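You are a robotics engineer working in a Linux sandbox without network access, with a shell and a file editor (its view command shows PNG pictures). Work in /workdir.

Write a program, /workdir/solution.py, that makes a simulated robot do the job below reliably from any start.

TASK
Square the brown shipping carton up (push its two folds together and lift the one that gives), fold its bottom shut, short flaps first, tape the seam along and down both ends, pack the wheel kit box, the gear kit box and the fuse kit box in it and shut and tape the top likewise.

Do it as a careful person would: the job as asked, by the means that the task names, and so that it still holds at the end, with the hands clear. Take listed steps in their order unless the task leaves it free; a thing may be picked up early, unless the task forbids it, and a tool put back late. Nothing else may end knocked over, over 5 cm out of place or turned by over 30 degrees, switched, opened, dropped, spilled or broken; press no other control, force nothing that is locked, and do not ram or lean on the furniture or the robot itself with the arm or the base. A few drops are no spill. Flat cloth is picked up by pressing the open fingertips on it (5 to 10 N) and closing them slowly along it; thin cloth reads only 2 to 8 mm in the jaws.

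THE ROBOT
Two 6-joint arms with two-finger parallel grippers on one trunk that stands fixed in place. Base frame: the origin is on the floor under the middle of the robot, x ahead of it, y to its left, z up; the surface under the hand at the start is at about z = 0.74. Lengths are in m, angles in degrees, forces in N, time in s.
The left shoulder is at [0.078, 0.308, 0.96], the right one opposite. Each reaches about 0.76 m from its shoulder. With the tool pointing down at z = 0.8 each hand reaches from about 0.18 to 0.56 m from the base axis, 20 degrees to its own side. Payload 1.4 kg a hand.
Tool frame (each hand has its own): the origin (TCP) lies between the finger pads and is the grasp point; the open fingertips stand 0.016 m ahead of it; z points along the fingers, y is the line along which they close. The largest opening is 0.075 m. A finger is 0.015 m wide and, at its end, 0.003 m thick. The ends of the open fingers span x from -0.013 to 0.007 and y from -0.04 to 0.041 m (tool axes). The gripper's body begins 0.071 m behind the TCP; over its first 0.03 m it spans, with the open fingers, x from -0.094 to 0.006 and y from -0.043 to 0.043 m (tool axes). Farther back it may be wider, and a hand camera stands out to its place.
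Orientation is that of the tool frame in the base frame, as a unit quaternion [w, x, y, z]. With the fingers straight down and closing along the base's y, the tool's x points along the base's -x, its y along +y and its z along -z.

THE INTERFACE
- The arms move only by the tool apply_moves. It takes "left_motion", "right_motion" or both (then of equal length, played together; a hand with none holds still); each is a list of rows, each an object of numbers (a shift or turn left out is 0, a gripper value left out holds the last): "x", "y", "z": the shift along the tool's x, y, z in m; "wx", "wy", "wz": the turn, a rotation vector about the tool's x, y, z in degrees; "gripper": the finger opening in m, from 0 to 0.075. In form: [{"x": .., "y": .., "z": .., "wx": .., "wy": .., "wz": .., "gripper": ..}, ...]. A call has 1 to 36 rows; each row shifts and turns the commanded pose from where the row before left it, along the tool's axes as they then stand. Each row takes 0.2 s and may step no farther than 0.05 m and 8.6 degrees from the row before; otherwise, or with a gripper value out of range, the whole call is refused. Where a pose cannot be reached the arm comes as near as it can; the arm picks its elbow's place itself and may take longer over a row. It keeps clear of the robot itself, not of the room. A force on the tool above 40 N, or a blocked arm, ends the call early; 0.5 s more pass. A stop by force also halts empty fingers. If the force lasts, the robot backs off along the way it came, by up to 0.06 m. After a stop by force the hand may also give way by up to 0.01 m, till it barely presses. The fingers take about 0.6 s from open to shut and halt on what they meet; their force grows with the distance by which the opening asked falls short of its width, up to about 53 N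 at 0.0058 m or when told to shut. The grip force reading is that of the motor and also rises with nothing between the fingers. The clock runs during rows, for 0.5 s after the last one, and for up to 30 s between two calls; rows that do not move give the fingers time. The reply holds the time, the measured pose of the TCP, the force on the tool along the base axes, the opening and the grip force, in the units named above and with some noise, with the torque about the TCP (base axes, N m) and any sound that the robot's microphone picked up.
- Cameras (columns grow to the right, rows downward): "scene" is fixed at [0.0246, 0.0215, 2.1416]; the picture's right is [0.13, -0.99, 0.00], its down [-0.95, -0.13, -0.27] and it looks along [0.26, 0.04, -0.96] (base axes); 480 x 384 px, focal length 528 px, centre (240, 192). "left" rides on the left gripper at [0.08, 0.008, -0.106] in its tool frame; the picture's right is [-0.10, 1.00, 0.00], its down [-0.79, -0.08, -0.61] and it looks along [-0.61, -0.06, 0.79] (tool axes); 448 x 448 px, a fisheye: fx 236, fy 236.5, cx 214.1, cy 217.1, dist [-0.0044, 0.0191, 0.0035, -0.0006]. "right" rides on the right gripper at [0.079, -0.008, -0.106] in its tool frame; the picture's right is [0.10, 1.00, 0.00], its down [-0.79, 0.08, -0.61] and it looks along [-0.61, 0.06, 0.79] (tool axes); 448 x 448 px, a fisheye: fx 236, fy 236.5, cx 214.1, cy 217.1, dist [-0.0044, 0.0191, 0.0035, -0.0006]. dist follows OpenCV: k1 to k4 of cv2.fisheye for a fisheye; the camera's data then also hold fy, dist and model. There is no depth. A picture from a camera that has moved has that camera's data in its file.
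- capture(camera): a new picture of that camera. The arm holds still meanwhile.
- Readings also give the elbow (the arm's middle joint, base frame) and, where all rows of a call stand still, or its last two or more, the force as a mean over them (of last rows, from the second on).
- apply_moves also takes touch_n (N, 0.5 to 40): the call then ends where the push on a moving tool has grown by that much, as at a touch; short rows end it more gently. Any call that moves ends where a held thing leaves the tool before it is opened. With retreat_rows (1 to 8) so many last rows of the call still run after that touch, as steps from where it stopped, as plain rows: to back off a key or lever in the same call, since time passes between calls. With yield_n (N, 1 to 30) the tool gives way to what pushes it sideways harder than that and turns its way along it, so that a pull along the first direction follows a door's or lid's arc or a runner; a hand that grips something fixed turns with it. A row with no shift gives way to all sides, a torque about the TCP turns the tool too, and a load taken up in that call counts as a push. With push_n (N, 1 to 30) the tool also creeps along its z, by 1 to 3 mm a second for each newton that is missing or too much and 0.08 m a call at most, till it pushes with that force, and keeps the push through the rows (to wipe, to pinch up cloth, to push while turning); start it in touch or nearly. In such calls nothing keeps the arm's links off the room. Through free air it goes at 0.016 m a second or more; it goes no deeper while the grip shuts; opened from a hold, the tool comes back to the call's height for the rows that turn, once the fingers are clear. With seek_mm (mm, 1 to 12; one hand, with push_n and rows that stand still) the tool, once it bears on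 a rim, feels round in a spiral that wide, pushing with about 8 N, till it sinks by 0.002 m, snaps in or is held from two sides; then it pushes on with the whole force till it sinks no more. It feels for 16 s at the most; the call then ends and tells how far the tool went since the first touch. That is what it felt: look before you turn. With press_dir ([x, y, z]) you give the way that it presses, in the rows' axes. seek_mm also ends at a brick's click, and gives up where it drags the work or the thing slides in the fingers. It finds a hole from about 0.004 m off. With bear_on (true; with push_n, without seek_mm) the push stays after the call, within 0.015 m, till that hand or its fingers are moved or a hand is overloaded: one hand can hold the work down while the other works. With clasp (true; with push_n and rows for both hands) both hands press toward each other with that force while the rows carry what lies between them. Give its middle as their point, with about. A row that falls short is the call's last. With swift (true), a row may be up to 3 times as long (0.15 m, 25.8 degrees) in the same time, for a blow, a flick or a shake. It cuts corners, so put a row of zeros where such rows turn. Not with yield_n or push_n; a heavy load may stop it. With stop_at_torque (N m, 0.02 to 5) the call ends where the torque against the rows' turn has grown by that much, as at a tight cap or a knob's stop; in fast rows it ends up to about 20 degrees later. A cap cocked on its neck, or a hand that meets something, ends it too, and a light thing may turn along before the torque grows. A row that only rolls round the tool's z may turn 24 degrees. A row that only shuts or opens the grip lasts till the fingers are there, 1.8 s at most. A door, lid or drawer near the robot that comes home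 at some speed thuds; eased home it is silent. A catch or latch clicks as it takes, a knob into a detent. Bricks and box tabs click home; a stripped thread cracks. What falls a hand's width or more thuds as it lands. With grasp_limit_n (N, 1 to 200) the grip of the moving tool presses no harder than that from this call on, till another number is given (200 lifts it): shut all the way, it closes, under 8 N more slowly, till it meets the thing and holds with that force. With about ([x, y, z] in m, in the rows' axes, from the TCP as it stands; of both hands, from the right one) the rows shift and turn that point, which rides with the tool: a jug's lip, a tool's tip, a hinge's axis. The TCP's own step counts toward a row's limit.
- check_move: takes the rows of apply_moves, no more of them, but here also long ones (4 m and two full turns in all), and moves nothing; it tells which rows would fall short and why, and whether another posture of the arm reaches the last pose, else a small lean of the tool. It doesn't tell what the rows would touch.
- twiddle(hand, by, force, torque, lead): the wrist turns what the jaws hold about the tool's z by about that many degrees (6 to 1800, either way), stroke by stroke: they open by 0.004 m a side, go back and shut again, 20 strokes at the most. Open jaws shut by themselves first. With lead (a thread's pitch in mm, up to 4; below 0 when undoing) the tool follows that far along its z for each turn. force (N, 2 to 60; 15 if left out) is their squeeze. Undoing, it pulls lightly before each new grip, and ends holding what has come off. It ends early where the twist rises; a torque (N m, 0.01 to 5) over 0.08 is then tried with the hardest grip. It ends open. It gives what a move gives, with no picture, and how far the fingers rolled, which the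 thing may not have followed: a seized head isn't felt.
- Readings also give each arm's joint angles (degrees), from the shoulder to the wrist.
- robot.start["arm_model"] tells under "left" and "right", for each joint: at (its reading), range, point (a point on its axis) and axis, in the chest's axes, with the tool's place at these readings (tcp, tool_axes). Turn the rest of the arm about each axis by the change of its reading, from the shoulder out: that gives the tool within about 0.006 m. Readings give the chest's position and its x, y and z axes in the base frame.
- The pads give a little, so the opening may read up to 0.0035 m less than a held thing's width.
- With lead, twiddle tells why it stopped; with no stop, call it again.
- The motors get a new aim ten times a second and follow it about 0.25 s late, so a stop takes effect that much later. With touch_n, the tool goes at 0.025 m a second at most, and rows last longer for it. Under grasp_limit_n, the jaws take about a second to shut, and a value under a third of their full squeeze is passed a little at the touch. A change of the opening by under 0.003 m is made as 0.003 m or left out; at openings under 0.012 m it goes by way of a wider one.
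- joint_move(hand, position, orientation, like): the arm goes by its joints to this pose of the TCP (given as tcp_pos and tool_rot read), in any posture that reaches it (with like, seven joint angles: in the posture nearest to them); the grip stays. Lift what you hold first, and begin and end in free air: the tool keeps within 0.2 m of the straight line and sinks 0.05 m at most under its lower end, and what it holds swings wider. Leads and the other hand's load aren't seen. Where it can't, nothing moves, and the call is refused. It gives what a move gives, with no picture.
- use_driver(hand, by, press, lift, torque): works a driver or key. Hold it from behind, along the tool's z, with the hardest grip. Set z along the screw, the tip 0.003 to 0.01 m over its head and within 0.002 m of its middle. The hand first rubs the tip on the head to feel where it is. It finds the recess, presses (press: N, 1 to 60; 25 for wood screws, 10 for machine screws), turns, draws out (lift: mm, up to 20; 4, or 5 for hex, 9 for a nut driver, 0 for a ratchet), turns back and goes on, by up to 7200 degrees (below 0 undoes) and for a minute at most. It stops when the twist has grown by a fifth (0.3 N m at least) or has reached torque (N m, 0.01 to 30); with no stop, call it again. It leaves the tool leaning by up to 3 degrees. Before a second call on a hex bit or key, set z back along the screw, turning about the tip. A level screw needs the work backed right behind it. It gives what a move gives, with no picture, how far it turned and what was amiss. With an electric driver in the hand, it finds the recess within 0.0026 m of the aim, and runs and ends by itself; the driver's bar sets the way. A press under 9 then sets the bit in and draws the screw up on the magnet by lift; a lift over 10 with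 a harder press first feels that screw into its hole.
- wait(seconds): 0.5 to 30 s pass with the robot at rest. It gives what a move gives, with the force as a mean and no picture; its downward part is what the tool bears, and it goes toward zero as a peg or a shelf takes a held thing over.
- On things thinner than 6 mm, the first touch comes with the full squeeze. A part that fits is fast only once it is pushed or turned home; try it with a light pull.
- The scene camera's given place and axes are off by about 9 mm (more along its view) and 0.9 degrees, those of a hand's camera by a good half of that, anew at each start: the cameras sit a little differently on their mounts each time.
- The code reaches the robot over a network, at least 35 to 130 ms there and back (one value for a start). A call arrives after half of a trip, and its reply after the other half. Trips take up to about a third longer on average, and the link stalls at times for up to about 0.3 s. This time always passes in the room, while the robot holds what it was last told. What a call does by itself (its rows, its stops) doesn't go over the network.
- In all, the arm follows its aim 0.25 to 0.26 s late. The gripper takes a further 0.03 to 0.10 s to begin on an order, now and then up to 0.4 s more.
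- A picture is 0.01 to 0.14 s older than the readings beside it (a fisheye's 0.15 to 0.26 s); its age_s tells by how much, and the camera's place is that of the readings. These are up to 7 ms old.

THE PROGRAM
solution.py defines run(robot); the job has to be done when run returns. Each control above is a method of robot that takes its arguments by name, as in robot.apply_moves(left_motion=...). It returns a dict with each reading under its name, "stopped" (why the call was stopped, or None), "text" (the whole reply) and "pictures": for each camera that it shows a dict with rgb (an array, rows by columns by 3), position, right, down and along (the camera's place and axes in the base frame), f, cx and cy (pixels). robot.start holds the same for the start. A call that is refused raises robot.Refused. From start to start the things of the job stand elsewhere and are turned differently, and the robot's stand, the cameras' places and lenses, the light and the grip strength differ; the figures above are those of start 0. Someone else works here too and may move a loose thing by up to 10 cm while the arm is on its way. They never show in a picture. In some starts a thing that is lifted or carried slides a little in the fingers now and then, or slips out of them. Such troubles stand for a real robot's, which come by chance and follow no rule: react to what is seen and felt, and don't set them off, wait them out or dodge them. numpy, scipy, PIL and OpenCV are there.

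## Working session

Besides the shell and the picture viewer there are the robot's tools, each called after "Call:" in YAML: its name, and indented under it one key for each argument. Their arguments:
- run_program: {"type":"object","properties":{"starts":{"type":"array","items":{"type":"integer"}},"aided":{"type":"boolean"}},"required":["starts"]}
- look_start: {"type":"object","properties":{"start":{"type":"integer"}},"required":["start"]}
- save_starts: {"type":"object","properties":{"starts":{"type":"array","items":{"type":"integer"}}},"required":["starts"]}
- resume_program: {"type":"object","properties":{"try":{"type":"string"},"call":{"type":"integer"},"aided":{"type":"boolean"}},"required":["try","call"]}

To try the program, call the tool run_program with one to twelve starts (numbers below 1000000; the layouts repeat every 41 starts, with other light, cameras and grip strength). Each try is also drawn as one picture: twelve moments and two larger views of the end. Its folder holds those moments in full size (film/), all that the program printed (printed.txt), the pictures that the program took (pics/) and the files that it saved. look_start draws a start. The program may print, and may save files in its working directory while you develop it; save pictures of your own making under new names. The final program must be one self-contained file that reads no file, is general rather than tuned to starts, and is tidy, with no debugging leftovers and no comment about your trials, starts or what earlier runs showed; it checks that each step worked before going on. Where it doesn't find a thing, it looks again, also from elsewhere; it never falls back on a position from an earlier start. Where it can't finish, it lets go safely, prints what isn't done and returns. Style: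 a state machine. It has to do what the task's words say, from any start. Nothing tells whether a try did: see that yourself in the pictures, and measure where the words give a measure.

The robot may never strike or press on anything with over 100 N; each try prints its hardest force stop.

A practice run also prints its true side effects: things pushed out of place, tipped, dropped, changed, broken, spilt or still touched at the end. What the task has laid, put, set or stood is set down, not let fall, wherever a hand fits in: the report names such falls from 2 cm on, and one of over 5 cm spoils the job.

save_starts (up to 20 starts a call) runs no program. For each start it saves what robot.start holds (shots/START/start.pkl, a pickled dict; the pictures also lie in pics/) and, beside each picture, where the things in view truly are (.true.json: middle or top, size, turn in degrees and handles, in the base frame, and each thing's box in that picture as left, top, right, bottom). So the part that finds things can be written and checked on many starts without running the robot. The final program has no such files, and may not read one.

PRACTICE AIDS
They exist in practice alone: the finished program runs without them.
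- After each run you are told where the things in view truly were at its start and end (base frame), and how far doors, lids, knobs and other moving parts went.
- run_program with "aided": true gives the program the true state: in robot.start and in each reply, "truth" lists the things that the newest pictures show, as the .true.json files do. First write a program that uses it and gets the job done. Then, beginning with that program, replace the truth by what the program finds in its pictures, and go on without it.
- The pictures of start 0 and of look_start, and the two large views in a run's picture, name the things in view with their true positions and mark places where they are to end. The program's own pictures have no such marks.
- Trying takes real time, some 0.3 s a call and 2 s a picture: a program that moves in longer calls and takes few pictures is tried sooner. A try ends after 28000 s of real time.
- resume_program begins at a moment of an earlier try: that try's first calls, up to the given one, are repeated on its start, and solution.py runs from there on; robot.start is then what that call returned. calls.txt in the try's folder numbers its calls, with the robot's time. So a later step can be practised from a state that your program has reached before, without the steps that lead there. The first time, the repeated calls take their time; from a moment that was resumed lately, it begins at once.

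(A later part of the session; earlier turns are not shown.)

```bash
cd /workdir; cat src/f_job.py
```

```text
# ---------------------------------------------------------------- the job

SURVEY = {
    'left': [(16, 41, 49, 66, 58, 82), (22, 16, 136, -15, 45, 77), (-8, 2, 117, 65, 48, 97), (64, 1, 98, 78, 142, 82),
             (69, -29, 108, 72, 130, 59), (47, 14, 123, 21, 131, -51), (41, 29, 93, 69, 91, -89), (-8, 23, 77, 69, 45, -59)],
    'right': [(-31, 0, 146, 9, 54, 84), (39, -23, 120, 71, 141, 40), (-23, 44, 73, 77, 58, 46), (-6, 43, 40, 79, 115, 37),
              (13, 30, 88, 79, 127, -56), (30, 4, 115, 58, 128, -90), (9, 17, 76, 75, 59, -69), (-25, 24, 80, 65, 70, -67)]}
BERTHS = [(0.033, -0.03, 10, 0.022, -3), (-0.033, 0.0, -5, 0.0, 0), (0.033, 0.058, 9, -0.023, 18)]
SIGHT = unit([-0.2, 0, 1])
STANCES = [{'left': (-20, 24), 'right': (20, 24)}, {'left': (10, 33), 'right': (50, 33)}]
LIMITS = dict(survey=3, look=120, decide=200, lay=12, open=5, square=4, tumble=9, fold_short=16, fold_long=16, tape=6,
              inspect=6, put_back=8, pack=24, recover=12)


class Job:
    """The state machine. Each state is a method that returns the next one; `decide` picks it by what was last seen."""

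    def __init__(self, robot):
        self.rig, self.tries = Rig(robot), collections.Counter()
        self.carton, self.gun, self.kits = Carton(), Gun(), kits()
        self.before, self.mat, self.gun_home, self.taped, self.packed = None, None, None, 0, 0

    def run(self):
        state = self.survey
        while state and self.tries[state.__name__] < LIMITS[state.__name__]:
            self.tries[state.__name__] += 1
            try:
                state = state()
            except Trouble as trouble:
                print('%s: %s' % (state.__name__, trouble))
                state = self.recover
        if state:
            self.give_up()

    # ------------------------------------------------------------ seeing

    def viewpoint(self, hand, target, turn, pitch, distance):
        """The tool's pose whose camera shows the target, as nearly at that turn, pitch and distance as the arm can."""
        camera, pitches = self.rig.arms[hand].mount.p, sorted(range(0, 61, 3), key=lambda other: abs(other - pitch))
        for share, farther, pitch in itertools.product((1, 0.7, 0.4, 0), (1, 0.85, 1.2), pitches):
            R = down(azimuth(target - shoulder(hand)) + share * turn, pitch)
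            goal = Pose(target - R @ (camera + farther * distance * SIGHT), R)
            if reachable({hand: goal}, margin=5):
                return goal
        raise Trouble('the %s hand cannot look at %s' % (hand, np.round(target, 2)))

    def views_of(self, target, stance, distance=0.42):
        self.rig.move({hand: self.viewpoint(hand, target, *stance[hand], distance) for hand in stance},
                      grip=dict.fromkeys(stance, 0.075), rest=SETTLE, **TRAVEL)
        return [self.rig.view(hand) for hand in stance]

    def survey(self):
        """Look around with both hands, calibrate the arms by the pictures and find the things in them."""
        rig, views, roll = self.rig, [], 8 * (self.tries['survey'] - 1) * np.eye(6)[5]
        for pair in zip(*SURVEY.values()):
            rig.move({hand: forward(hand, q + roll) for hand, q in zip(HANDS, pair)}, rest=SETTLE, **TRAVEL)
            views += [rig.view(hand) for hand in HANDS]
        errors, share = calibrate(views, {hand: arm.mount for hand, arm in rig.arms.items()})
        for hand, arm in rig.arms.items():
            arm.errors = errors[hand]
        for view in views:
            view.pose = camera_pose(view.hand, view.q, rig.arms[view.hand].mount, errors[view.hand])
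        self.carton, self.gun, *anchors = (thing.found(views) for thing in (self.carton, self.gun, *self.kits))
        rows = [[kit.but(pose=anchor.pose).moved(kit.seat - anchor.seat).snapped(views, 0.016, 6) for kit in self.kits]
                for anchor in anchors]
        self.kits = max(rows, key=lambda row: sum(kit.fit for kit in row))
        if share < 0.3 or min(self.carton.fit, self.gun.fit, np.mean([kit.fit for kit in self.kits])) < Thing.sure / 2:
            return self.survey
        self.mat = np.median([kit.pose.p - kit.seat for kit in self.kits], 0)
        return self.look

    def look(self):
        """Find the carton: as the last step was to leave it, or as it was before that step."""
        views, aim = [], self.carton
        for stance in STANCES:
            views += self.views_of(aim.pose.p, stance)
            seen = self.carton.refined(views)
            if seen.fit < 1.25 * seen.sure:
                seen = best([seen] + [guess.refined(views, 60) for guess in (self.carton, self.before) if guess])
            if seen.fit > 1.25 * seen.sure and seen.near(aim, 0.05, 180):
                break
            aim = seen if seen.fit > seen.sure else aim
        if seen.fit < seen.sure:
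            raise Trouble('the carton is not to be seen')
        self.carton = self.before = seen.folded(90, slice(self.taped)).rested()
        return self.decide

    def find(self, hand, thing):
        """Look for a kit box or the gun where it should be, then around there and from elsewhere."""
        views, target, thing = [], thing.pose.p, thing.but(screens=self.carton.pose.at(self.carton.panels()))
        for stance, distance in (((0, 8), 0.32), ((25, 25), 0.4), ((-25, 35), 0.42)):
            views += self.views_of(target, {hand: stance}, distance)
            seen = thing.refined(views)
            if seen.fit < 1.5 * seen.sure:
                seen = best([seen, self.settled(thing.found(views)).checked(views)])
            if seen.fit > seen.sure:
                return seen
        raise Trouble('the %s is not to be seen' % thing.name)

    def settled(self, thing):
        """The thing at the height of what it stands on."""
        if not isinstance(thing, Kit):
            return thing
        padded = self.carton.holds(thing) or (np.abs(thing.pose.p - self.mat)[:2] < (0.14, 0.075)).all()
        return thing.moved((TABLE + 0.008 * padded - thing.pose.p[2]) * Z)

    # ------------------------------------------------------------ deciding

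    def place(self, step):
        """Where the carton, a kit or the gun is to be for a step: within reach, and clear of the other things."""
        x, y, _ = self.mat
        near, right = max(x - 0.1, 0.39), max(y - 0.44, self.gun.pose.p[1] + 0.26, -0.28)
        return np.array({'spin': (x - 0.07, y - 0.35), 'square': (max(x - 0.125, 0.39), y - 0.395), 'fold': (near, min(y - 0.22, -0.05)),
                         'tape': (max(near, 0.44), min(y - 0.225, -0.145)), 'pack': (near, right),
                         'stage': (max(x - 0.155, 0.31), self.carton.pose.p[1] + (0.23, 0.235, 0.28)[self.packed % 3]),
                         'gun': (max(x - 0.07, 0.42), y - 0.64)}[step])

    def astray(self, step, yaw, distance=0.02, turn=5):
        return (np.linalg.norm(self.carton.pose.p[:2] - self.place(step)) > distance
                or abs(wrap(self.carton.yaw - yaw, 360 if self.carton.spread < 10 else 180)) > turn)

    def decide(self):
        carton = self.carton
        if carton.spread < 10:
            return self.lay if self.astray('square', 90) else self.open
        if carton.turns == 0 and abs(carton.spread - 90) > 5:
            return self.square
        if self.gun_home and (self.taped == 2 or carton.turns != (1, 3)[self.taped]):
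            return self.put_back
        if self.taped == 2:
            return None
        if carton.turns != (1, 3)[self.taped]:
            return self.tumble
        if self.taped and self.packed < 3:
            return self.pack
        return self.fold_short if min(carton.bends(Y, -Y)) < 80 and max(carton.bends(X, -X)) < 30 else self.fold_long

    # ------------------------------------------------------------ the steps

    def lay(self):
        turn = wrap(90 - self.carton.yaw)
        self.carton = slide(self.rig, self.carton, self.place('spin' if abs(turn) > 40 else 'square'), np.clip(turn, -40, 40))
        return self.look

    def open(self):
        self.carton = prise(self.rig, self.carton, min(22 + 2 * self.tries['open'], 27))
        return self.look

    def square(self):
        self.carton = square(self.rig, self.carton, 135, 6 * self.tries['square'])
        return self.look

    def tumble(self):
        if self.carton.turns == 1 and self.astray('fold', 90, 0.06, 12):
            self.carton = shift(self.rig, self.carton, self.place('fold'), 90)
        else:
            self.carton = tumble(self.rig, self.carton, self.place('fold'))
        return self.look

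    def fold_short(self):
        fresh = [side for side in (-Y, Y) if self.carton.bends(side)[0] < 35]
        if self.astray('fold', 90, 0.04, 10):
            self.carton = shift(self.rig, self.carton, self.place('fold'), 90)
        elif fresh:
            self.carton = crease(self.rig, self.carton, fresh[0], 0.5)
        else:
            self.carton = overfold(self.rig, self.carton, 8)
        return self.look

    def fold_long(self):
        fresh = [side for side in (-X, X) if self.carton.bends(side)[0] < 38]
        if self.astray('tape', 128, 0.02, 4.5):
            self.carton = shift(self.rig, self.carton, self.place('tape'), 127)
        elif fresh:
            self.carton = crease(self.rig, self.carton, fresh[0], 4)
        else:
            return self.tape
        return self.look

    def take_gun(self, grasp):
        self.gun = take(self.rig, 'right', self.gun, grasp)
        self.gun_home = self.gun_home or self.gun

    def move_gun(self, after):
        grasp = turning_grasp(self.gun, after)
        self.take_gun(grasp)
        self.rig.move(*({'right': carried(at, grasp, 0.012)} for at in (self.gun, after)), step=0.015, turn=4)
        self.gun = put(self.rig, after, after.rise)

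    def tape(self):
        """Lay the gun ready if need be, hold the long flaps shut with the left hand and tape with the right one."""
        rig, wall = self.rig, self.mat[1] - 0.885
        self.carton = hold_shut(rig, self.carton)
        self.gun = self.find('right', self.gun)
        if not handy(self.gun, wall, 3):
            self.move_gun(handy_place(self.gun, self.place('gun'), wall))
            self.gun = self.find('right', self.gun)
        self.take_gun(TAPING_GRASP)
        low, high = carried(self.gun, TAPING_GRASP, 0.07), eased('right', carried(self.gun.moved(0.03 * Y), TAPING_GRASP, 0.2))
        rig.move({'right': low}, {'right': high}, step=0.02)
        tape(rig, self.carton)
        rig.move({'right': high}, arc=True, step=0.04, turn=6)
        rig.move({'right': low}, step=0.02)
        put(rig, self.gun, self.gun.rise)
        return self.inspect

    def inspect(self):
        """The seam counts as taped if it stays shut and the tape was heard to be cut. Tape that hardly shows is doubled."""
        self.carton = self.carton.sealed(self.taped + 1)
        self.look()
        views = (self.views_of(self.carton.site.at((0, 0.06, 0.05)), {'left': (0, 33)}, 0.36)
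                 + self.views_of(self.carton.site.at((0, -0.112, 0.03)), {'right': (75, 20)}, 0.3))
        shut = min(self.carton.bends(X, -X)) > 70
        faint = (self.carton.tape_contrast(views) < 0.055).any() and self.tries['inspect'] < 2
        if shut and self.rig.heard['snap'] and not faint:
            self.taped, self.tries['inspect'] = self.taped + 1, 0
        self.carton = self.carton.sealed(self.taped)
        return self.decide

    def put_back(self):
        self.gun = self.find('right', self.gun)
        if self.gun.near(self.gun_home, 0.02, 10):
            self.gun_home = None
            return self.look
        self.move_gun(self.gun_home)
        return self.put_back

    def pack(self):
        """Bring the next kit box a step nearer to its berth. One that was lost over the carton may lie in it unseen."""
        if self.astray('pack', 90, 0.03, 8):
            self.carton = shift(self.rig, self.carton, self.place('pack'), 90)
            return self.look
        kit, berth = self.kits[self.packed], BERTHS[self.packed]

        def in_reach():
            return self.carton.holds(kit) or (kit.pose.p[1] > self.place('stage')[1] - 0.016 and
                                              reachable({'right': carried(kit.headed(90), grasp_of(kit, *berth[3:]), 0.015)}))

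        hand = 'right' if in_reach() else 'left'
        self.rig.move({other: PARK[other] for other in HANDS if other != hand}, **TRAVEL)
        try:
            kit = self.find(hand, kit)
        except Trouble:
            if not self.carton.holds(kit):
                raise
        self.kits[self.packed] = kit
        if not self.carton.holds(kit):
            if in_reach() != (hand == 'right'):
                return self.pack
            if hand == 'left':
                self.kits[self.packed] = hand_over(self.rig, kit, self.carton, self.place('stage'))
                return self.pack
            stow(self.rig, kit, self.carton, berth)
        self.packed += 1
        return self.look

    # ------------------------------------------------------------ when something goes wrong

    def recover(self):
        """Draw the hands back. What one of them still holds goes back; what it has lost is sought below it."""
        rig = self.rig
        if rig.held and abs(rig.width(rig.held[0]) - rig.held[1].width) > 0.008:
            (hand, thing, grasp), rig.held = rig.held, None
            lost = self.settled(thing.moved(((rig.pose(hand) @ grasp.inverse()).p - thing.pose.p) * [1, 1, 0]))
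            if isinstance(thing, Kit):
                self.kits[self.packed] = lost
            else:
                self.gun = lost
        withdraw(rig)
        if rig.held:
            hand, thing, grasp = rig.held
            rig.move(raised({hand: rig.goal(hand)}, max(1.0 - rig.goal(hand).p[2], 0)))
            rig.move({hand: eased(hand, carried(thing, grasp, 0.2))}, arc=True, step=0.04, turn=6)
            put(rig, thing, thing.rise)
        return self.survey if self.mat is None else self.look

    def give_up(self):
        with contextlib.suppress(Trouble):
            self.recover()
        steps = ['squaring the carton up', 'shutting and taping its bottom', *('packing the ' + kit.name for kit in self.kits),
                 'shutting and taping its top']
        done = (self.carton.turns > 0) + self.taped + self.packed
        print('Not done: ' + ', '.join(steps[done:] + ['putting the tape gun back'] * bool(self.gun_home)))


def run(robot):
    Job(robot).run()
```

```bash
cd /workdir; cat src/e_skills.py
```

```text
# ---------------------------------------------------------------- squaring the carton up and moving it

SHUT, OPEN = dict.fromkeys(HANDS, 0.0), dict.fromkeys(HANDS, 0.075)
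TRAVEL = dict(arc=True, step=0.05, turn=8)
SETTLE = 4  # rows at rest before a picture, which is older than the readings
PARK = {'left': Pose((0.3, 0.42, 1.03), down(0, 20)), 'right': Pose((0.33, -0.36, 1.08), down(0, 20))}


def reachable(*keys, margin=3):
    return all(inverse(hand, goal)[1] > margin for key in keys for hand, goal in key.items())


def eased(hand, goal, about=None):
    """The goal, leant about the fingertips (or that point) toward the shoulder as far as the arm needs to reach it."""
    about = goal.at(TIP) if about is None else about
    axis = np.cross(about - shoulder(hand), Z)
    leant = (Pose(about, rot(axis, angle)) @ goal.shifted(-about) for angle in range(0, 61, 3))
    return next((pose for pose in leant if reachable({hand: pose}, margin=5)), goal)


def easy(key):
    return {hand: eased(hand, goal) for hand, goal in key.items()}


def raised(key, by):
    return easy({hand: goal.free().shifted(by * Z) for hand, goal in key.items()})


def pointing(hand, points):
    """The most upright way for the fingers to touch all of these points, or None."""
    for pitch in range(10, 56, 5):
        R = down(azimuth(np.mean(points, 0) - shoulder(hand)), pitch)
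        if reachable(*({hand: touch(point, R)} for point in points), margin=12):
            return R


def drag(rig, paths, press):
    """Press the shut fingertips on the first point of their path and draw them along it."""
    tools = {hand: pointing(hand, path) for hand, path in paths.items()}
    if any(R is None for R in tools.values()):
        raise Trouble('the fingertips cannot reach there')
    pulls = {hand: np.vstack([np.zeros(3), -0.55 * unit(np.diff(path, axis=0) + 1e-9)]) for hand, path in paths.items()}
    keys = [{hand: touch(paths[hand][k], R, force=press * (Z + pulls[hand][k])) for hand, R in tools.items()} for k in range(5)]
    rig.move(raised(keys[0], 0.05), grip=dict.fromkeys(tools, 0.0), **TRAVEL)
    rig.move(raised(keys[0], 0.01), *keys, step=0.012, turn=3, rest=1)
    rig.move(raised(keys[-1], 0.01), raised(keys[-1], 0.06))


def slide(rig, carton, place, turn):
    """Slide the flat carton to the place and turn it."""
    way = heading(90 - turn / 2)
    arm = way * min(np.array([0.155, 0.095]) / np.maximum(np.abs(way @ carton.pose.R)[::2], 1e-6))

    def tracks(arms, turn):
        return {hand: [carton.moved(t * (place - carton.pose.p), t * turn).pose.at(arm @ carton.pose.R)
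                       for t in np.linspace(0, 1, 5)] for hand, arm in arms.items()}

    place = np.r_[place[:2], carton.pose.p[2]]
    paths = tracks({'left': arm, 'right': -arm}, turn)
    if pointing('left', paths['left']) is None:
        paths, turn = tracks({'right': np.zeros(3)}, 0), 0
    drag(rig, paths, 6)
    return carton.moved(place - carton.pose.p, turn)


def ridge(angle):
    """Where the fold that gives is, from the carton's foot, at that spread."""
    return np.array([0, -Carton.LENGTH / 2 - Carton.WIDTH * cos(angle), Carton.WIDTH * sin(angle)])


def block(lean, force, gap=0.0):
    """The left fingertips on the table, beside the fold that stays down. They chatter if they slide tip first, so
    they wait there for the right hand to bring the carton up to them."""
    return touch((0, Carton.LENGTH / 2 + 0.005 + gap, 0), down(0, 15, -lean), force=(0, force, 5.5))


def prise(rig, carton, push):
    """Push the two folds together and lift the right one. If they come no nearer, the carton is laid down again."""
    def hands(angle, force, gap=0.0):
        tip = ridge(angle) - (0, 0.005 + gap, np.interp(angle, [0, 8, 90], [0, 0.003, 0.02]))
        tool = down(0, 15, np.interp(angle, [8, 45, 100], [-3, 5, 20]))
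        back = max(force - (np.interp(force, [10, 20], [10, 3]) if angle == 0 else 3), 0)
        return carton.foot.key(left=block(35 + max(angle - 30, 0) / 5, back, max(gap - 0.022, 0)),
                               right=touch(tip, tool, force=(0, -force, 3 if angle == 0 else -1.5)))

    def span():
        return np.linalg.norm(rig.pose('left').at(TIP) - rig.pose('right').at(TIP))

    carton = carton.moved(0.01 * carton.site.R[:, 1])
    rig.move(raised(hands(0, 0, 0.022), 0.05), grip=SHUT, **TRAVEL)
    rig.move(raised(hands(0, 0, 0.022), 0.006), hands(0, 0, 0.022), *(hands(0, force) for force in range(3, push + 1)),
             step=0.01, rest=2)
    flat = span()
    rig.move(hands(8, push), hands(16, 0.8 * push), step=0.005)
    rig.move(hands(26, 10), hands(40, 6), hands(55, 3.5), step=0.012)
    if span() < flat - 0.025:
        carton = carton.opened(45)
        rig.move(*(hands(angle, 3.5) for angle in (70, 85, 100)), step=0.012)
        rig.move(*(hands(angle, 0) for angle in (85, 70, 55, 40)), hands(30, 0, 0.03), step=0.02)
    else:
        rig.move(*(hands(angle, 3) for angle in (40, 25, 5)), hands(5, 0, 0.03), step=0.02)
    rig.move(raised(hands(60, 0, 0.085), 0.04))
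    return carton


def square(rig, carton, most, hold):
    """Straddle the upper right fold and bend the walls past square, since they spring back."""
    def fork(angle, effort=1.0):
        lead = min(0.012, 0.025 * cos(angle) / sin(angle)) - 0.003
        tip = ridge(angle) + (0, lead, np.interp(angle, [70, 95], [-0.012, -0.02]))
        goal = touch(tip, down(0, 15, 25), (0, -0.03, 0.016),
                     -effort * np.interp(angle, [45, 70, 100, 135], [0, 2.5, 3.5, 2]) * Y)
        return goal.loaded(goal.at((0, 0.03, 0.016)), effort * np.interp(angle, [85, 105, 135], [0, 7, 6]) * Z)

    carton = carton.moved(0.008 * carton.site.R[:, 1])
    foot, first = carton.foot, carton.spread
    away = foot.key(left=block(48, 0), right=fork(first, 0).shifted(-0.033 * Y))
    rig.move(raised(away, 0.06), grip={'left': 0.0, 'right': 0.06}, **TRAVEL)
    rig.move(raised(away, 0.006), foot.key(left=block(48, 0), right=fork(first, 0).shifted(-0.02 * Y)),
             *(foot.key(left=block(48, 1.5), right=fork(a)) for a in np.linspace(first, 105, 7)), step=0.012)
    rig.move(foot.key(left=block(48, 0, 0.04).free().shifted(0.03 * Z)),
             foot.key(left=block(35, 0, 0.14).free().shifted(0.16 * Z)))
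    rig.move(*(foot.key(right=fork(a)) for a in np.linspace(110, most, 5)), step=0.01)
    rig.wait(hold)
    rig.move(*(foot.key(right=fork(a, k)) for a, k in zip(np.linspace(most, 85, 7), np.linspace(0.7, 0, 7))), step=0.012)
    rig.move(foot.key(right=fork(85, 0).shifted((0, -0.03, 0.05))))
    return carton.opened(90)


def clasp(site, point, pitch, gap=0.0, force=0.0, lean=38):
    """The closed fingertips of both hands against the end walls, on either side of the point."""
    return site.key(**{hand: touch(point + side * (0.116 + gap) * Y, down(0, pitch, -lean * side), (-0.003, 0, 0.016),
                                   side * force * Y) for hand, side in SIDE.items()})


def tumble(rig, carton, place):
    """Lift the carton by its end walls, off its centre, so that it swings by a quarter turn, and set it down with a
    forward stroke, which rights it if it has swung short."""
    pivot = np.array([(-0.028, 0, 0), (-0.04, 0, -0.008), (-0.032, 0, 0)][carton.turns])
    after, site = carton.tipped(90).placed(place, 90), carton.site
    top = max(carton.tipped(a).pose.p[2] + (rot(Y, a) @ pivot)[2] for a in range(0, 91, 10)) + 0.012
    end = rot(Y, 90) @ pivot

    def aloft(t, height, pitch):
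        between = site.toward(after.site, t)
        point = (pivot + t * (end - 0.05 * X - pivot)) * [1, 1, 0] + (height - between.p[2]) * Z
        return clasp(between, point, pitch, force=5.5)

    low = site.at(pivot)[2]
    last = next((pitch for pitch in range(-15, 15, 3) if reachable(aloft(1, top, pitch), clasp(after.site, end, pitch))), 15)
    first = min(last + 70, 62)
    rig.move(raised(clasp(site, pivot, first, 0.04), 0.1), grip=SHUT, **TRAVEL)
    rig.move(clasp(site, pivot, first, 0.02))
    rig.move(clasp(site, pivot, first), aloft(0, low, first), step=0.008)
    rig.move(*(aloft(t, low + rise * (top - low), first + roll * (last - first))
               for t, rise, roll in ((0.1, 0.4, 0.15), (0.5, 0.8, 0.45), (0.9, 1, 0.8), (1, 1, 1))), step=0.012, turn=4, rest=2)
    stroke = (-0.038, 0, 0.013), (-0.012, 0, 0.005), (0, 0, -0.004)
    rig.move(*(clasp(after.site, end + offset, last, force=5.5) for offset in stroke), clasp(after.site, end, last, 0.003),
             clasp(after.site, end, last + 10, 0.025), step=0.008)
    rig.move(raised(clasp(after.site, end, 20, 0.05), 0.1))
    return after


def shift(rig, carton, place, yaw):
    """Take the standing carton by its end walls and slide it to the place and the direction."""
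    after = carton.placed(place, yaw)
    sites = [carton.site.toward(after.site, t) for t in np.linspace(0, 1, 5)]
    point, lean = (-0.035 * X, 26) if min(carton.bends(Y, -Y)) > 70 else (0 * X, 38)

    def ease(hand, pitch):
        return min(15, *(inverse(hand, clasp(site, point, pitch, 0.02, 0, lean)[hand])[1] for site in sites))

    pitches = {hand: max(range(10, 71, 5), key=functools.partial(ease, hand)) for hand in HANDS}

    def hands(site, gap=0.0, force=0.0):
        return {hand: clasp(site, point, pitch, gap, force, lean)[hand] for hand, pitch in pitches.items()}

    rig.move(raised(hands(sites[0], 0.035), 0.13), grip=SHUT, **TRAVEL)
    rig.move(hands(sites[0], 0.02))
    rig.move(hands(sites[0]), *(hands(site, force=6) for site in sites), hands(sites[-1], 0.02), step=0.008, turn=3)
    rig.move(raised(hands(sites[-1], 0.035), 0.13))
    return after


# ---------------------------------------------------------------- folding the flaps


def facing(side, angle):
    """The directions along and across a flap on that side, at that angle."""
    return cos(angle) * Z - sin(angle) * side, sin(angle) * Z + cos(angle) * side


def on_flap(site, hand, side, angle, radius, lean, gap=0.0, push=0.0, press=0.0):
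    """The shut fingertips on the outside of the flap on that side (at a radius below zero: on its wall), pushing
    across it and pressing toward its hinge. At a lean of 40 the fingers' edge stands upright."""
    along, across = facing(side, angle)
    hinge = 0.111 * side + 0.047 * Z if side[1] else 0.077 * side + (0, 0.045, 0.051)
    point, force = hinge + radius * along + (0.002 + gap) * across, push * across + press * along
    if side[0] > 0:
        return site.key(left=touch(point + 0.003 * across, rot(Y, 1.7 * lean - 25) @ down(-90, 42), force=force))
    corner = (np.interp(angle, [60, 130], [-0.008, 0.007]), 0, 0.016)
    tools = (rot(Y, -tilt) @ down(azimuth(-side), lean) for tilt in range(4, 41, 3))
    goals = [site @ touch(point, tool, corner, force) for tool in tools]
    return {hand: next((goal for goal in goals if reachable({hand: goal}, margin=6)), goals[-1])}


def crease(rig, carton, side, hold):
    """Fold a flap down level while the other hand backs the wall opposite, and let it spring back halfway.

    The fingers' slanting edge pushes it from above, because the open tube collapses when squeezed from end to end.
    """
    hand, other = HANDS if side.sum() > 0 else HANDS[::-1]
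    flap = functools.partial(on_flap, carton.site, hand, side)
    brace = functools.partial(on_flap, carton.site, other, -side, 0, -0.012, 43 if side[1] else 35)
    rig.move(raised(flap(0, 0.056, 0, 0.025), 0.05) | raised(brace(0.03), 0.1), grip=SHUT, **TRAVEL)
    rig.move(flap(0, 0.06, 0, 0.025) | brace(0.01), step=0.02)
    angle, more = 10, 0.0
    for _ in range(14):
        push = (1 if side[1] else 1.45) * (np.interp(angle, [0, 30, 45], [2, 4.5, 6.5]) + np.clip(more, -2, 5))
        radius, lean, gap, press = (np.interp(angle, [20, 40], [0.056, 0.062]), np.interp(angle, [44, 88], [0, 20]),
                                    0.022 * max(sin(36 - angle), 0), np.interp(angle, [25, 40], [3, 0]))
        rig.move(flap(angle, radius, lean, gap, push, press) | brace(0, max(push * cos(angle) - 2, 1)), step=0.008)
        lag = (rig.pose(hand).at(TIP) - rig.goal(hand).at(TIP)) @ carton.site.R @ facing(side, angle)[1]
        if angle == 90:
            break
        angle, more = min(angle + np.clip(11 - 900 * lag, -5, 16), 90), more + 250 * lag
    rig.wait(hold)
    rig.move(flap(50, 0.062, 20) | brace(0.01), easy(flap(15, 0.11, 30)) | raised(brace(0.03), 0.1), step=0.02)
    return carton.folded(50, carton.upper(side))


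def overfold(rig, carton, hold):
    """Bend both short flaps deep into the carton, so that they spring back no farther than to level."""
    def both(*stroke):
        return on_flap(carton.site, 'left', Y, *stroke) | on_flap(carton.site, 'right', -Y, *stroke)

    rig.move(both(10, 0.11, 35), grip=SHUT, **TRAVEL)
    rig.move(both(25, 0.062, 35), both(55, 0.06, 35, 0, 1.5), both(90, 0.058, 35, 0, 4.5), both(115, 0.055, 30, 0, 5),
             both(135, 0.052, 24, 0, 5.5), both(148, 0.05, 20, 0, 6), step=0.01)
    rig.wait(hold)
    rig.move(both(125, 0.052, 27), both(90, 0.058, 35), both(45, 0.062, 35), both(10, 0.11, 35), step=0.015)
    return carton.folded(90, carton.upper(Y), carton.upper(-Y))


def straddle(site, up, force=0.0):
    """The left fingertips over the two long flaps, one on each."""
    return site.key(left=touch((0, 0.045, 0.051 + up), down(-90, 42), (0, 0, 0.014), force * Z))


def hold_shut(rig, carton):
    rig.move(straddle(carton.site, 0.09), grip={'left': 0.07}, **TRAVEL)
    rig.move(straddle(carton.site, 0.06), straddle(carton.site, 0.03, 3), straddle(carton.site, 0.012, 10), step=0.01)
    rig.move(straddle(carton.site, 0.004, 13.5), grip={'left': 0.052}, rest=2)
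    return carton.folded(90, carton.upper(X), carton.upper(-X))


# ---------------------------------------------------------------- picking up and setting down


def carried(thing, grasp, up=0.0):
    """The goal of the tool that holds the thing that far above its pose."""
    pose = thing.pose.shifted(up * Z)
    return (pose @ grasp).loaded(pose.at(thing.CENTRE), -thing.weight * Z)


def take(rig, hand, thing, grasp):
    """Look at the thing once more from just above it, and grasp it."""
    rig.move(raised({hand: thing.pose @ grasp}, thing.rise), grip={hand: 0.075}, **TRAVEL)
    rig.move(raised({hand: thing.pose @ grasp}, 0.06), rest=SETTLE)
    thing = thing.checked([rig.view(hand)])
    if thing.fit < thing.sure:
        raise Trouble('the %s is no longer where it was' % thing.name)
    rig.move(raised({hand: thing.pose @ grasp}, 0.035), {hand: thing.pose @ grasp}, step=0.012, rest=2)
    if abs(rig.grip(hand, 0.0, thing.squeeze) - thing.width) > 0.006:
        rig.grip(hand, 0.075)
        raise Trouble('the fingers missed the ' + thing.name)
    rig.held = hand, thing, grasp
    return thing


def put(rig, thing, rise):
    """Set the held thing down in that pose, let go and rise."""
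    hand, _, grasp = rig.held
    rig.move({hand: carried(thing, grasp, 0.01)}, step=0.015)
    rig.move({hand: (thing.pose @ grasp).loaded(thing.pose.p, 1.5 * Z)}, step=0.005, rest=2)
    if abs(rig.width(hand) - thing.width) > 0.008:
        raise Trouble('the %s has slipped from the fingers' % thing.name)
    if rig.pose(hand).p[2] > rig.goal(hand).p[2] + 0.024:
        raise Trouble('something is in the way of the ' + thing.name)
    rig.grip(hand, thing.width + (0.006 if isinstance(thing, Kit) else 0.035))
    rig.held = None
    rig.move(raised({hand: thing.pose @ grasp}, 0.035), step=0.012)
    rig.move(raised({hand: thing.pose @ grasp}, rise))
    return thing


def withdraw(rig):
    """Draw the low hands back along their fingers and up, and make sure of both arms' commands."""
    for hand in HANDS:
        goal = rig.goal(hand)
        if goal.p[2] < 1.0:
            back = eased(hand, goal.free().shifted(-0.04 * goal.R[:, 2]))
            rig.move({hand: back}, raised({hand: back}, np.clip(0.98 - back.p[2], 0.01, 0.12)), step=0.015)
        rig.regain(hand)


# ---------------------------------------------------------------- the tape gun

TAPING_GRASP = Pose(Gun.GRIP, down(180, -20))


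def handy(gun, wall, margin):
    """Whether the right hand can take the gun for taping where it lies, with its wrist motor clear of the wall."""
    goal = gun.pose @ TAPING_GRASP
    points, axes, _ = links('right', inverse('right', goal)[0])
    return (reachable({'right': goal}, {'right': goal.shifted(0.04 * Z)}, margin=margin)
            and (points[4] - 0.075 * axes[4])[1] > wall + 0.036 + 0.003 * margin)


def handy_place(gun, place, wall):
    """The gun, turned and moved toward the place no more than it takes to be handy."""
    way = np.r_[place - gun.pose.p[:2], 0]
    for share, turn in itertools.product(np.linspace(0, 1, 5), range(0, 80 - round(gun.yaw), 5)):
        if handy(gun.moved(share * way, turn), wall, 9):
            return gun.moved(share * way, turn)
    raise Trouble('the tape gun cannot be taken')


def turning_grasp(gun, after):
    grasps = [Pose(Gun.GRIP, down(0, pitch)) for pitch in range(10, 51, 5)]
    return next((g for g in grasps if reachable(*({'right': carried(at, g, 0.012)} for at in (gun, after)), margin=8)), grasps[-1])


def rolling(site, along, up, slope, out=0.0, lift=0.0):
    """The gun on the seam, with the roller at that place, the handle at that slope, and a force on the roller."""
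    R = rot(X, slope) @ np.column_stack([-Y, Z, -X])
    roller = np.array([0, along, up])
    goal = carried(Gun().but(pose=Pose(roller - R @ Gun.ROLLER, R)), TAPING_GRASP)
    return site.key(right=goal.loaded(roller, np.array([0, out, lift])))


def tape(rig, carton):
    """Roll the tape up the far end, along the seam and down the near end, and cut it there."""
    site, end, top = carton.site, 0.123, 0.065
    rig.heard.clear()
    roll, press = functools.partial(rolling, site), functools.partial(on_flap, site @ Pose(0.04 * Y, np.eye(3)), 'left', X, 90)
    rig.move(easy(roll(-0.18, 0.15, 90)), arc=True, step=0.04, turn=6)
    rig.move(roll(-end - 0.03, 0.07, 100), roll(-end - 0.025, 0.005, 100), step=0.015, rest=1)
    rig.move(roll(-end, 0.005, 100), roll(-end, 0.005, 100, -6), roll(-end, 0.05, 100, -6), roll(-end, 0.062, 100, -3),
             roll(-0.11, 0.07, 98), step=0.005, turn=4)
    if not rig.heard['rip']:
        raise Trouble('the tape has not taken on the end wall')
    rig.move(roll(-0.094, 0.07, 95), roll(-0.092, top, 95, -1, 6), roll(-0.08, top, 90, -1, 8), roll(-0.04, top, 76, 0, 8),
             step=0.005, turn=4)
    rig.move(straddle(site, 0.03))
    rig.move(press(-0.03, 35, 0.035), grip={'left': 0.0})
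    rig.move(press(0.012, 35, 0.015), press(0.012, 35, -0.002, 16), step=0.012)
    rig.move(roll(0, top, 55, 0, 8), roll(0.04, top, 38, 0, 8), roll(0.08, top, 28, 0, 8), step=0.008, turn=4)
    rig.move(roll(0.115, top, 25, 0, 7), roll(0.125, top, 25, 0, 3), roll(0.132, 0.06, 25), roll(0.13, 0.035, 28),
             roll(end, 0.035, 28, 6), roll(end, -0.008, 34, 6), step=0.005, turn=4)
    for slope in range(40, 65, 4):
        if not rig.heard['snap']:
            rig.move(roll(end, -0.008, slope, 5), step=0.005, turn=4)
    rig.move(roll(end + 0.035, -0.005, 45), step=0.008)
    rig.move(press(0.012, 35, 0.04))
    rig.move({'left': PARK['left']}, **TRAVEL)
    rig.move(roll(end + 0.04, 0.12, 55), roll(-0.1, 0.12, 75), easy(roll(-0.18, 0.15, 90)))


# ---------------------------------------------------------------- the kit boxes


def grasp_of(kit, along=0.0, pitch=0.0, lean=0.0):
    """The tool's pose in the kit's own axes: across its width, with the higher fingertip well below its top."""
    return touch((along, 0, max(kit.size[2] - 0.018 - 0.03 * sin(lean), 0.004 + 0.0375 * sin(lean))), down(0, pitch, lean))


def hand_over(rig, kit, carton, place):
    """The left hand sets the kit down where the right one reaches it. One that is too far off it only draws nearer."""
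    kit = kit.headed(-90)
    after = kit.but(pose=Pose((*place, TABLE), rot(Z, -90)))
    beside = kit.but(pose=Pose((kit.pose.p[0], min(kit.pose.p[1], place[1] + 0.1), kit.pose.p[2]), after.pose.R))
    room = max(carton.site.local(kit.pose.p)[1] - 0.13, 0.02)
    pitches = [pitch for pitch in range(8, 57, 8) if 0.094 * cos(pitch) - 0.071 * sin(pitch) < room][:2]
    grasps = (grasp_of(kit, 0, pitch, lean) for lean in range(0, 19, 3) for pitch in pitches)
    grasp = next((g for g in grasps if reachable(*({'left': carried(at, g, 0.015)} for at in (kit, beside)))), None)
    if grasp is None:
        drag(rig, {'left': kit.pose.p + np.linspace((0.012, 0, kit.size[2]), (-0.068, 0, kit.size[2]), 5)}, 4.5)
        return kit.moved(-0.07 * X)
    kit = take(rig, 'left', kit, grasp)
    rig.move(*({'left': carried(at, grasp, up)} for at, up in ((kit, 0.012), (beside, 0.012), (after, 0.02))), step=0.02)
    return put(rig, after, 0.15)


def stow(rig, kit, carton, berth):
    """The right hand sets the kit on the carton's floor."""
    across, along, tilt, off, pitch = berth
    after = kit.but(pose=carton.site @ Pose((across, along, -0.047), rot(Y, -tilt) @ rot(Z, 90)))
    grasp = grasp_of(kit, off, pitch)
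    kit = take(rig, 'right', kit.headed(90), grasp)
    rig.move(*({'right': eased('right', carried(at, grasp, 0.2))} for at in (kit, after)))
    rig.move({'right': carried(after, grasp, 0.14)}, step=0.015)
    put(rig, after, 0.18)
```

```bash
cd /workdir; cat src/d_things.py
```

```text
# ---------------------------------------------------------------- the things

TABLE = 0.736  # its height as the calibrated arms measure it


def ring(corners):
    return np.stack([corners, np.roll(corners, -1, 0)], 1)


def rectangle(length, width, z):
    return np.array([(a * length / 2, b * width / 2, z) for a, b in ((1, 1), (1, -1), (-1, -1), (-1, 1))])


def circle(x, y, z, radius):
    return ring(np.array([(x, y, z) + radius * heading(a) for a in range(0, 360, 15)]))


def dotted(lines, spacing):
    """Points along the lines, and the lines' directions there."""
    counts = np.maximum(np.round(np.linalg.norm(lines[:, 1] - lines[:, 0], axis=1) / spacing).astype(int), 1)
    share = np.concatenate([(np.arange(n) + 0.5) / n for n in counts])[:, None]
    start, end = np.repeat(lines, counts, 0).transpose(1, 0, 2)
    return start + share * (end - start), unit(end - start)


def hidden(points, eye, panels):
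    """Which of the points lie behind one of the panels (four corners each) as seen from the eye."""
    corner, a, b = panels[:, 0], panels[:, 1] - panels[:, 0], panels[:, 3] - panels[:, 0]
    axes = np.linalg.inv(np.stack([a, b, unit(np.cross(a, b))], -1))
    near, far = np.einsum('mij,mj->mi', axes, eye - corner), np.einsum('mij,nmj->nmi', axes, points[:, None] - corner)
    crossed = (near[:, 2] * far[..., 2] < 0) & (np.abs(far[..., 2]) > 0.002)
    hit = near + (far - near) * (near[:, 2] / (near[:, 2] - far[..., 2] + 1e-12))[..., None]
    return (crossed & (np.abs(hit[..., :2] - 0.5) < 0.5).all(-1)).any(1)


def peaks(scores, apart, count):
    tops = np.argwhere(scores == ndimage.maximum_filter(scores, apart))
    return tops[np.argsort(-scores[tuple(tops.T)])[:count]]


class Thing:
    """Something with a pose, edges (lines) that pictures show and faces (panels) that hide them, in its own axes.

    screens are other things' faces that may hide it.
    support tells how well the last pictures bore it out in all, and fit for each spot; it is seen from a fit of `sure` on.
    """
    spacing, period, sure, screens = 0.006, 360, 0.22, np.zeros((0, 4, 3))

    def __init__(self, pose):
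        self.pose, self.support, self.fit = pose, 0.0, 0.0

    def but(self, **changes):
        other = copy.copy(self)
        vars(other).update(changes)
        return other

    def moved(self, by, turn=0.0):
        return self.but(pose=Pose(self.pose.p + by, rot(Z, turn) @ self.pose.R))

    @property
    def yaw(self):
        return azimuth(self.pose.R[:, 0])

    def panels(self):
        return np.zeros((0, 4, 3))

    def unhidden(self, points, view):
        return ~hidden(points, view.pose.p, np.vstack([self.pose.at(self.panels()), self.screens]))

    def seen(self, view):
        """The points of its edges that face the camera, and their directions."""
        points, directions = dotted(self.pose.at(self.lines()), self.spacing)
        free = self.unhidden(points, view)
        return points[free], directions[free]

    def evidence(self, views, rough=False):
        """The support that the pictures give its edges, and how much of them they show; no spot counts twice."""
        total = np.zeros(2)
        for view in views:
            points, directions = self.seen(view)
            at, way, _ = view.crossing(points, directions)
            weight = view.shows(points) / np.exp(-cdist(at.T, at.T, 'sqeuclidean') / 18).sum(1)
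            total += weight @ view.sample(way, at, rough), weight.sum()
        return total

    def rated(self, views):
        support, shown = self.evidence(views)
        support *= self.likeness(views)
        return self.but(support=support, fit=support / max(shown, 20))

    def likeness(self, views):
        return 1.0

    def nearby(self, views, step, shifts, turn, turns, rough=True, count=1):
        """Itself at the best peaks in a grid of places and turns around where it is."""
        offsets, angles = np.arange(-shifts, shifts + 1) * step, np.arange(-turns, turns + 1) * turn
        grid = np.stack(np.meshgrid(offsets, offsets, 0, indexing='ij'), -1)
        scores = np.zeros((len(angles), len(offsets), len(offsets)))
        for view in views:
            points, directions = self.seen(view)
            for layer, R in zip(scores, (rot(Z, angle) for angle in angles)):
                layer += view.support(self.pose.p + (points - self.pose.p) @ R.T, directions @ R.T, grid, rough).sum(-1)
        return [self.moved(grid[i, j, 0], angles[k]) for k, i, j in peaks(scores, 5, count)]

    def snapped(self, views, reach, swing):
        """Itself, moved on the table to where its edges lie on those of the pictures."""
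        turn = math.degrees(0.004 / np.linalg.norm(self.lines()[..., :2], axis=-1).max())
        [thing] = self.nearby(views, 0.004, round(reach / 0.004), turn, round(swing / turn))
        [thing] = thing.nearby(views, 0.0015, 3, turn / 3, 3, False)
        return thing.nearby(views, 0.0005, 2, turn / 9, 2, False)[0].rated(views)

    def candidates(self, views, count):
        """The places on the table that its level edges fit best."""
        cell = 0.004
        cells = np.stack(np.meshgrid(np.arange(0.15, 0.8, cell), np.arange(-0.85, 0.45, cell), [0], indexing='ij'), -1)
        cells = cells[:, :, 0]
        ways = np.array([heading(way * 180 / WAYS) for way in range(WAYS)])[:, None]

        @functools.cache
        def plan(z):
            total, count = np.zeros((WAYS,) + cells.shape[:2], np.float32), 1
            for view in views:
                shown = view.shows(cells + z * Z) & (np.linalg.norm(cells + z * Z - view.pose.p, axis=-1) < 0.55)
                total[:, shown] += view.support(cells[shown] + z * Z, ways, rough=True)
                count = count + shown
            return np.pad(total / count, [(0, 0), (64, 64), (64, 64)]).astype(np.float32)

        points, directions = dotted(self.pose.at(self.outline()), 1.5 * self.spacing)
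        angles = np.arange(0, self.period, math.degrees(0.006 / np.linalg.norm((points - self.pose.p)[:, :2], axis=1).max()))
        scores = np.zeros((len(angles),) + cells.shape[:2], np.float32)
        for score, angle in zip(scores, angles):
            spots = 64 + np.round((points - self.pose.p) @ rot(Z, angle).T / cell).astype(int)
            for (i, j, _), z, direction in zip(spots, np.round(points[:, 2] / 0.003) * 0.003, directions):
                way = round((azimuth(direction) + angle) * WAYS / 180) % WAYS
                score += plan(z)[way, i:i + score.shape[0], j:j + score.shape[1]]
        return [self.moved((cells[i, j] - self.pose.p) * [1, 1, 0], angles[k]) for k, i, j in peaks(scores, 7, count)]

    def outline(self):
        return self.lines()

    def found(self, views):
        return best(thing.snapped(views, 0.004, 3) for thing in self.candidates(views, 5))

    def refined(self, views):
        return self.snapped(views, 0.024, 10)

    def checked(self, views):
        return self.snapped(views, 0.008, 4)

    def near(self, other, distance, turn):
        return (np.linalg.norm((self.pose.p - other.pose.p)[:2]) < distance
                and abs(wrap(self.yaw - other.yaw, self.period)) < turn)


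def best(things):
    return max(things, key=lambda thing: thing.support)


class Kit(Thing):
    """A small box with a white label on its top; its pose is that of its foot, its seat its place in the row on the mat."""
    spacing, period, squeeze, weight, rise, CENTRE = 0.005, 180, 12, 1.0, 0.15, (0, 0, 0)

    def __init__(self, name, size, hue, seat):
        super().__init__(Pose([0, 0, TABLE + 0.008], np.eye(3)))
        self.name, self.size, self.width, self.hue, self.seat = name, size, size[1], hue, seat * X

    def outline(self):
        length, width, height = self.size
        return np.vstack([ring(rectangle(length - rim, width - rim, height)) for rim in (0, 0.009)])

    def lines(self):
        top, foot = rectangle(*self.size), rectangle(*self.size[:2], 0)
        return np.vstack([self.outline(), ring(foot), np.stack([foot, top], 1)])

    def panels(self):
        top, foot = ring(rectangle(*self.size)), ring(rectangle(*self.size[:2], 0))
        return np.vstack([np.hstack([top, foot[:, ::-1]]), top[None, :, 0]])

    def headed(self, yaw):
        """The same box, with that of its ends in front which is nearer to this direction."""
        return self.moved(0, 180) if abs(wrap(self.yaw - yaw)) > 90 else self

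    def likeness(self, views):
        """Grows with the share of its top's rim that has its colour, in the light that its white label shows."""
        length, width, height = self.size
        rim, label = (dotted(self.pose.at(ring(rectangle(length - inset, width - inset, height))), self.spacing)[0]
                      for inset in (0.004, 0.02))
        tints = [np.zeros((1, 3))]
        for view in views:
            colours, whites = (view.colours(spots[view.shows(spots) & self.unhidden(spots, view)]) for spots in (rim, label))
            if len(whites):
                tints.append(colours / (np.percentile(whites, 85, 0) + 1))
        hue, saturation, _ = cv2.cvtColor(np.vstack(tints)[None].astype(np.float32), cv2.COLOR_RGB2HSV)[0].T
        return 0.2 + np.mean((np.abs(wrap(hue - self.hue)) < 30) & (saturation > 0.25))


class Gun(Thing):
    """The tape gun on its side: x runs from the handle to the nose, and the origin is at the handle's height."""
    ROLL, ROLLER, GRIP, CENTRE = (0.037, 0.01, 0.02), (0.14, -0.0505, 0), (-0.05, -0.017, 0), (0.015, 0, 0)
    name, sure, width, squeeze, weight, rise = 'tape gun', 0.28, 0.023, 200, 4.3, 0.075

    def __init__(self):
        super().__init__(Pose([0, 0, TABLE + 0.029], np.eye(3)))

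    def lines(self):
        handle = ring(rectangle(0.129, 0.02, 0.012)) + (-0.0875, -0.017, 0)
        return np.vstack([handle] + [circle(*self.ROLL, radius) for radius in (0.054, 0.037)])


class Carton(Thing):
    """A tube of four walls with a flap at either end of each: x runs along it, z to its bottom end.

    spread is the angle between the front and the left wall (90 when square); flaps[end][wall] are the flaps' angles
    inward, for the ends (bottom, top) and the walls (left, back, right, front); tapes is the number of taped ends.
    """
    name, spacing = 'carton', 0.008
    LENGTH, WIDTH, FLAP, CARD = 0.22, 0.15, 0.075, 0.003
    HINGE = (0.047, 0.051, 0.047, 0.051)
    LEEWAY, WEIGHTS = np.array([15, 15, 4, 6, 4, 12, 12, 12, 12]), np.array([3, 3, 8, 3, 5, 2, 2, 2, 2])

    def __init__(self):
        super().__init__(Pose([0, 0, TABLE + 0.0065], np.column_stack([Y, -Z, -X])))
        self.spread, self.flaps, self.tapes = 2.0, np.zeros((2, 4)), 0

    def base(self, wall):
        """The middle of a wall, the direction along it and its outward normal, in the carton's axes."""
        across, along = self.WIDTH / 2 * heading(self.spread), self.LENGTH / 2 * X
        corners = [along + across, along - across, -along - across, -along + across]
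        a, b = corners[wall], corners[(wall + 1) % 4]
        normal = np.cross(Z, unit(b - a))
        return (a + b) / 2 + self.CARD / 2 * normal, (b - a) / 2, normal

    def wall(self, wall):
        middle, half, _ = self.base(wall)
        rise = self.HINGE[wall] * Z
        return middle + np.array([-half - rise, half - rise, half + rise, -half + rise])

    def flap(self, end, wall):
        middle, half, normal = self.base(wall)
        out, angle = (1 - 2 * end) * Z, self.flaps[end, wall]
        half, leaf = half - self.CARD * unit(half), self.FLAP * (cos(angle) * out - sin(angle) * normal)
        return middle + self.HINGE[wall] * out + np.array([-half, half, half + leaf, -half + leaf])

    def panels(self):
        return np.array([self.wall(w) for w in range(4)] + [self.flap(e, w) for e in range(2) for w in range(4)])

    def lines(self):
        if self.spread < 10:
            return self.outline()
        panels = self.panels()
        long = panels[5:5 + 4 * self.tapes:2]
        return np.vstack([panels[:4, 1:3], 0.3 * long[:, :2] + 0.7 * long[:, :1:-1]] + [ring(flap) for flap in panels[4:]])

    def outline(self):
        """Of the flat carton: the upper layer."""
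        return np.vstack([self.wall(0)[None, 1:3]] + [ring(self.flap(e, w)) for e in range(2) for w in range(2)])

    @property
    def site(self):
        """Level axes at its centre, with y along it to the robot's left."""
        return Pose(self.pose.p, rot(Z, wrap(self.yaw - 90, 180)))

    @property
    def foot(self):
        """The same axes on the table, under the middle of the front wall."""
        return Pose(self.pose.at(self.base(3)[0]) * [1, 1, 0] + TABLE * Z, self.site.R)

    @property
    def turns(self):
        """Quarter turns from lying on the front wall: 1 is bottom up, 3 upright."""
        return round(math.atan2(self.pose.R[2, 2], -self.pose.R[2, 1]) / (math.pi / 2)) % 4

    def upper(self, side):
        """The index of the upper flap on that side (a direction in the axes of its site)."""
        return self.turns // 2, int(np.argmax([self.pose.R @ self.base(w)[2] @ self.site.R @ side for w in range(4)]))

    def bends(self, *sides):
        return [self.flaps[self.upper(side)] for side in sides]

    def folded(self, angle, *indices):
        flaps = self.flaps.copy()
        for index in indices:
            flaps[index] = angle
        return self.but(flaps=flaps)

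    def sealed(self, ends):
        return self.folded(90, slice(ends)).but(tapes=ends)

    def opened(self, spread):
        """Itself at another spread, with the front wall where it is."""
        other = self.but(spread=spread)
        return other.moved(self.pose.R @ (self.base(3)[0] - other.base(3)[0]))

    def placed(self, place, yaw):
        return self.moved(np.r_[np.asarray(place)[:2] - self.pose.p[:2], 0], wrap(yaw - self.yaw, 180))

    def tipped(self, degrees):
        """Itself, turned about its length so that the side toward the robot rises."""
        return self.but(pose=Pose(self.pose.p, rot(self.site.R[:, 1], degrees) @ self.pose.R)).rested()

    def rested(self):
        """Itself, lifted or lowered to touch the table."""
        return self.moved((TABLE + self.CARD / 2 - self.pose.at(self.panels())[..., 2].min()) * Z)

    def varied(self, change):
        """Itself, changed in place (three values, mm), direction, spread and upper flaps (degrees)."""
        other = self.moved(change[:3] / 1000, change[3])
        if self.spread < 10:
            return other
        flaps = self.flaps.copy()
        flaps[self.turns // 2] += change[5:] * (self.turns % 2)
        other = other.but(spread=np.clip(self.spread + change[4], 12, 135), flaps=flaps)
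        return other.moved((other.rested().pose.p - self.rested().pose.p) * Z)

    def change_from(self, other):
        return np.r_[1000 * (self.pose.p - other.pose.p)[:2], 1000 * (self.pose.p - self.rested().pose.p)[2],
                     wrap(self.yaw - other.yaw), self.spread - other.spread, (self.flaps - other.flaps)[self.turns // 2]]

    def likelihood(self, views, expected, rough=False):
        return self.evidence(views, rough)[0] - self.WEIGHTS @ np.log1p((self.change_from(expected) / self.LEEWAY) ** 2)

    def drawn_in(self, views, expected, width):
        """One step toward the edges that the pictures show within `width` pixels of its own."""
        points, directions = dotted(self.pose.at(self.lines()), self.spacing)
        others = [dotted(other.pose.at(other.lines()), self.spacing)[0] for other in map(self.varied, 0.1 * np.eye(9))]
        offsets, change = np.linspace(-width, width, 4 * width + 1)[:, None], self.change_from(expected)
        pull = 10 * self.WEIGHTS / (self.LEEWAY ** 2 + change ** 2)
        normal, target = np.diag(pull + 0.02), -pull * change
        for view in views:
            free = self.unhidden(points, view) & view.shows(points)
            at, way, across = view.crossing(points[free], directions[free])
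            support = view.sample(way, at[:, None] + offsets * across[:, None])
            odds = np.exp(6 * support - 2 * (offsets / width) ** 2)
            miss, weight = (odds * offsets).sum(0) / odds.sum(0), np.maximum((odds * support).sum(0) / odds.sum(0), 0)
            slope = np.array([10 * ((view.project(other[free]) - at) * across).sum(0) for other in others])
            normal, target = normal + (slope * weight) @ slope.T, target + (slope * weight) @ miss
        return self.varied(np.linalg.solve(normal, target))

    def fitted(self, views, expected):
        carton = self
        for width in (6, 4, 3):
            carton = carton.drawn_in(views, expected, width)
        for wall in range(4 if self.turns % 2 else 0):
            bent = [carton.folded(angle, (self.turns // 2, wall)) for angle in range(-6, 105, 6)]
            carton = max([carton] + bent, key=lambda c: c.likelihood(views, expected))
        for width in (3, 2, 2):
            carton = carton.drawn_in(views, expected, width)
        return carton.rated(views)

    def refined(self, views, swing=15):
        guesses = self.nearby(views, 0.008, 14, 3, swing // 3, count=6)
        for change in (-12, 12) if self.spread > 10 else ():
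            guesses += self.varied(change * np.eye(9)[4]).nearby(views, 0.008, 4, 3, 4, count=2)
        guesses.sort(key=lambda guess: -guess.likelihood(views, self, True))
        return max((guess.fitted(views, self) for guess in [self] + guesses[:3]), key=lambda guess: guess.likelihood(views, self))

    def holds(self, kit):
        return (np.abs(self.site.local(kit.pose.p)[:2]) < (self.WIDTH / 2, self.LENGTH / 2)).all()

    def tape_contrast(self, views):
        """By how much the seam's two halves and the two end walls below it differ in tint from the card beside them."""
        stretches = [((0, side * y, 0.054) for y in (0.03, 0.06, 0.09)) for side in (1, -1)]
        stretches += [((0, side * 0.112, z) for z in (0.025, 0.032, 0.039)) for side in (1, -1)]
        contrasts = []
        for stretch, normal in zip(stretches, (Z, Z, Y, -Y)):
            points = self.site.at(np.array(list(stretch))[:, None] + np.outer((-0.012, 0.012, -0.05, 0.05), X))
            facing = [view for view in views if unit(view.pose.p - points[1, 0]) @ self.site.R @ normal > 0.3]
            tints = [np.diff(np.log(view.colours(points) + 12)) for view in facing if view.shows(points).all()]
            contrasts.append(max((np.linalg.norm(t[:, :2] - t[:, 2:], axis=-1).mean() for t in tints), default=np.nan))
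        return np.array(contrasts)


def kits():
    return [Kit('wheel kit box', (0.09, 0.055, 0.034), 215, 0), Kit('gear kit box', (0.095, 0.052, 0.04), 20, 0.09),
            Kit('fuse kit box', (0.075, 0.045, 0.028), 125, -0.09)]
```

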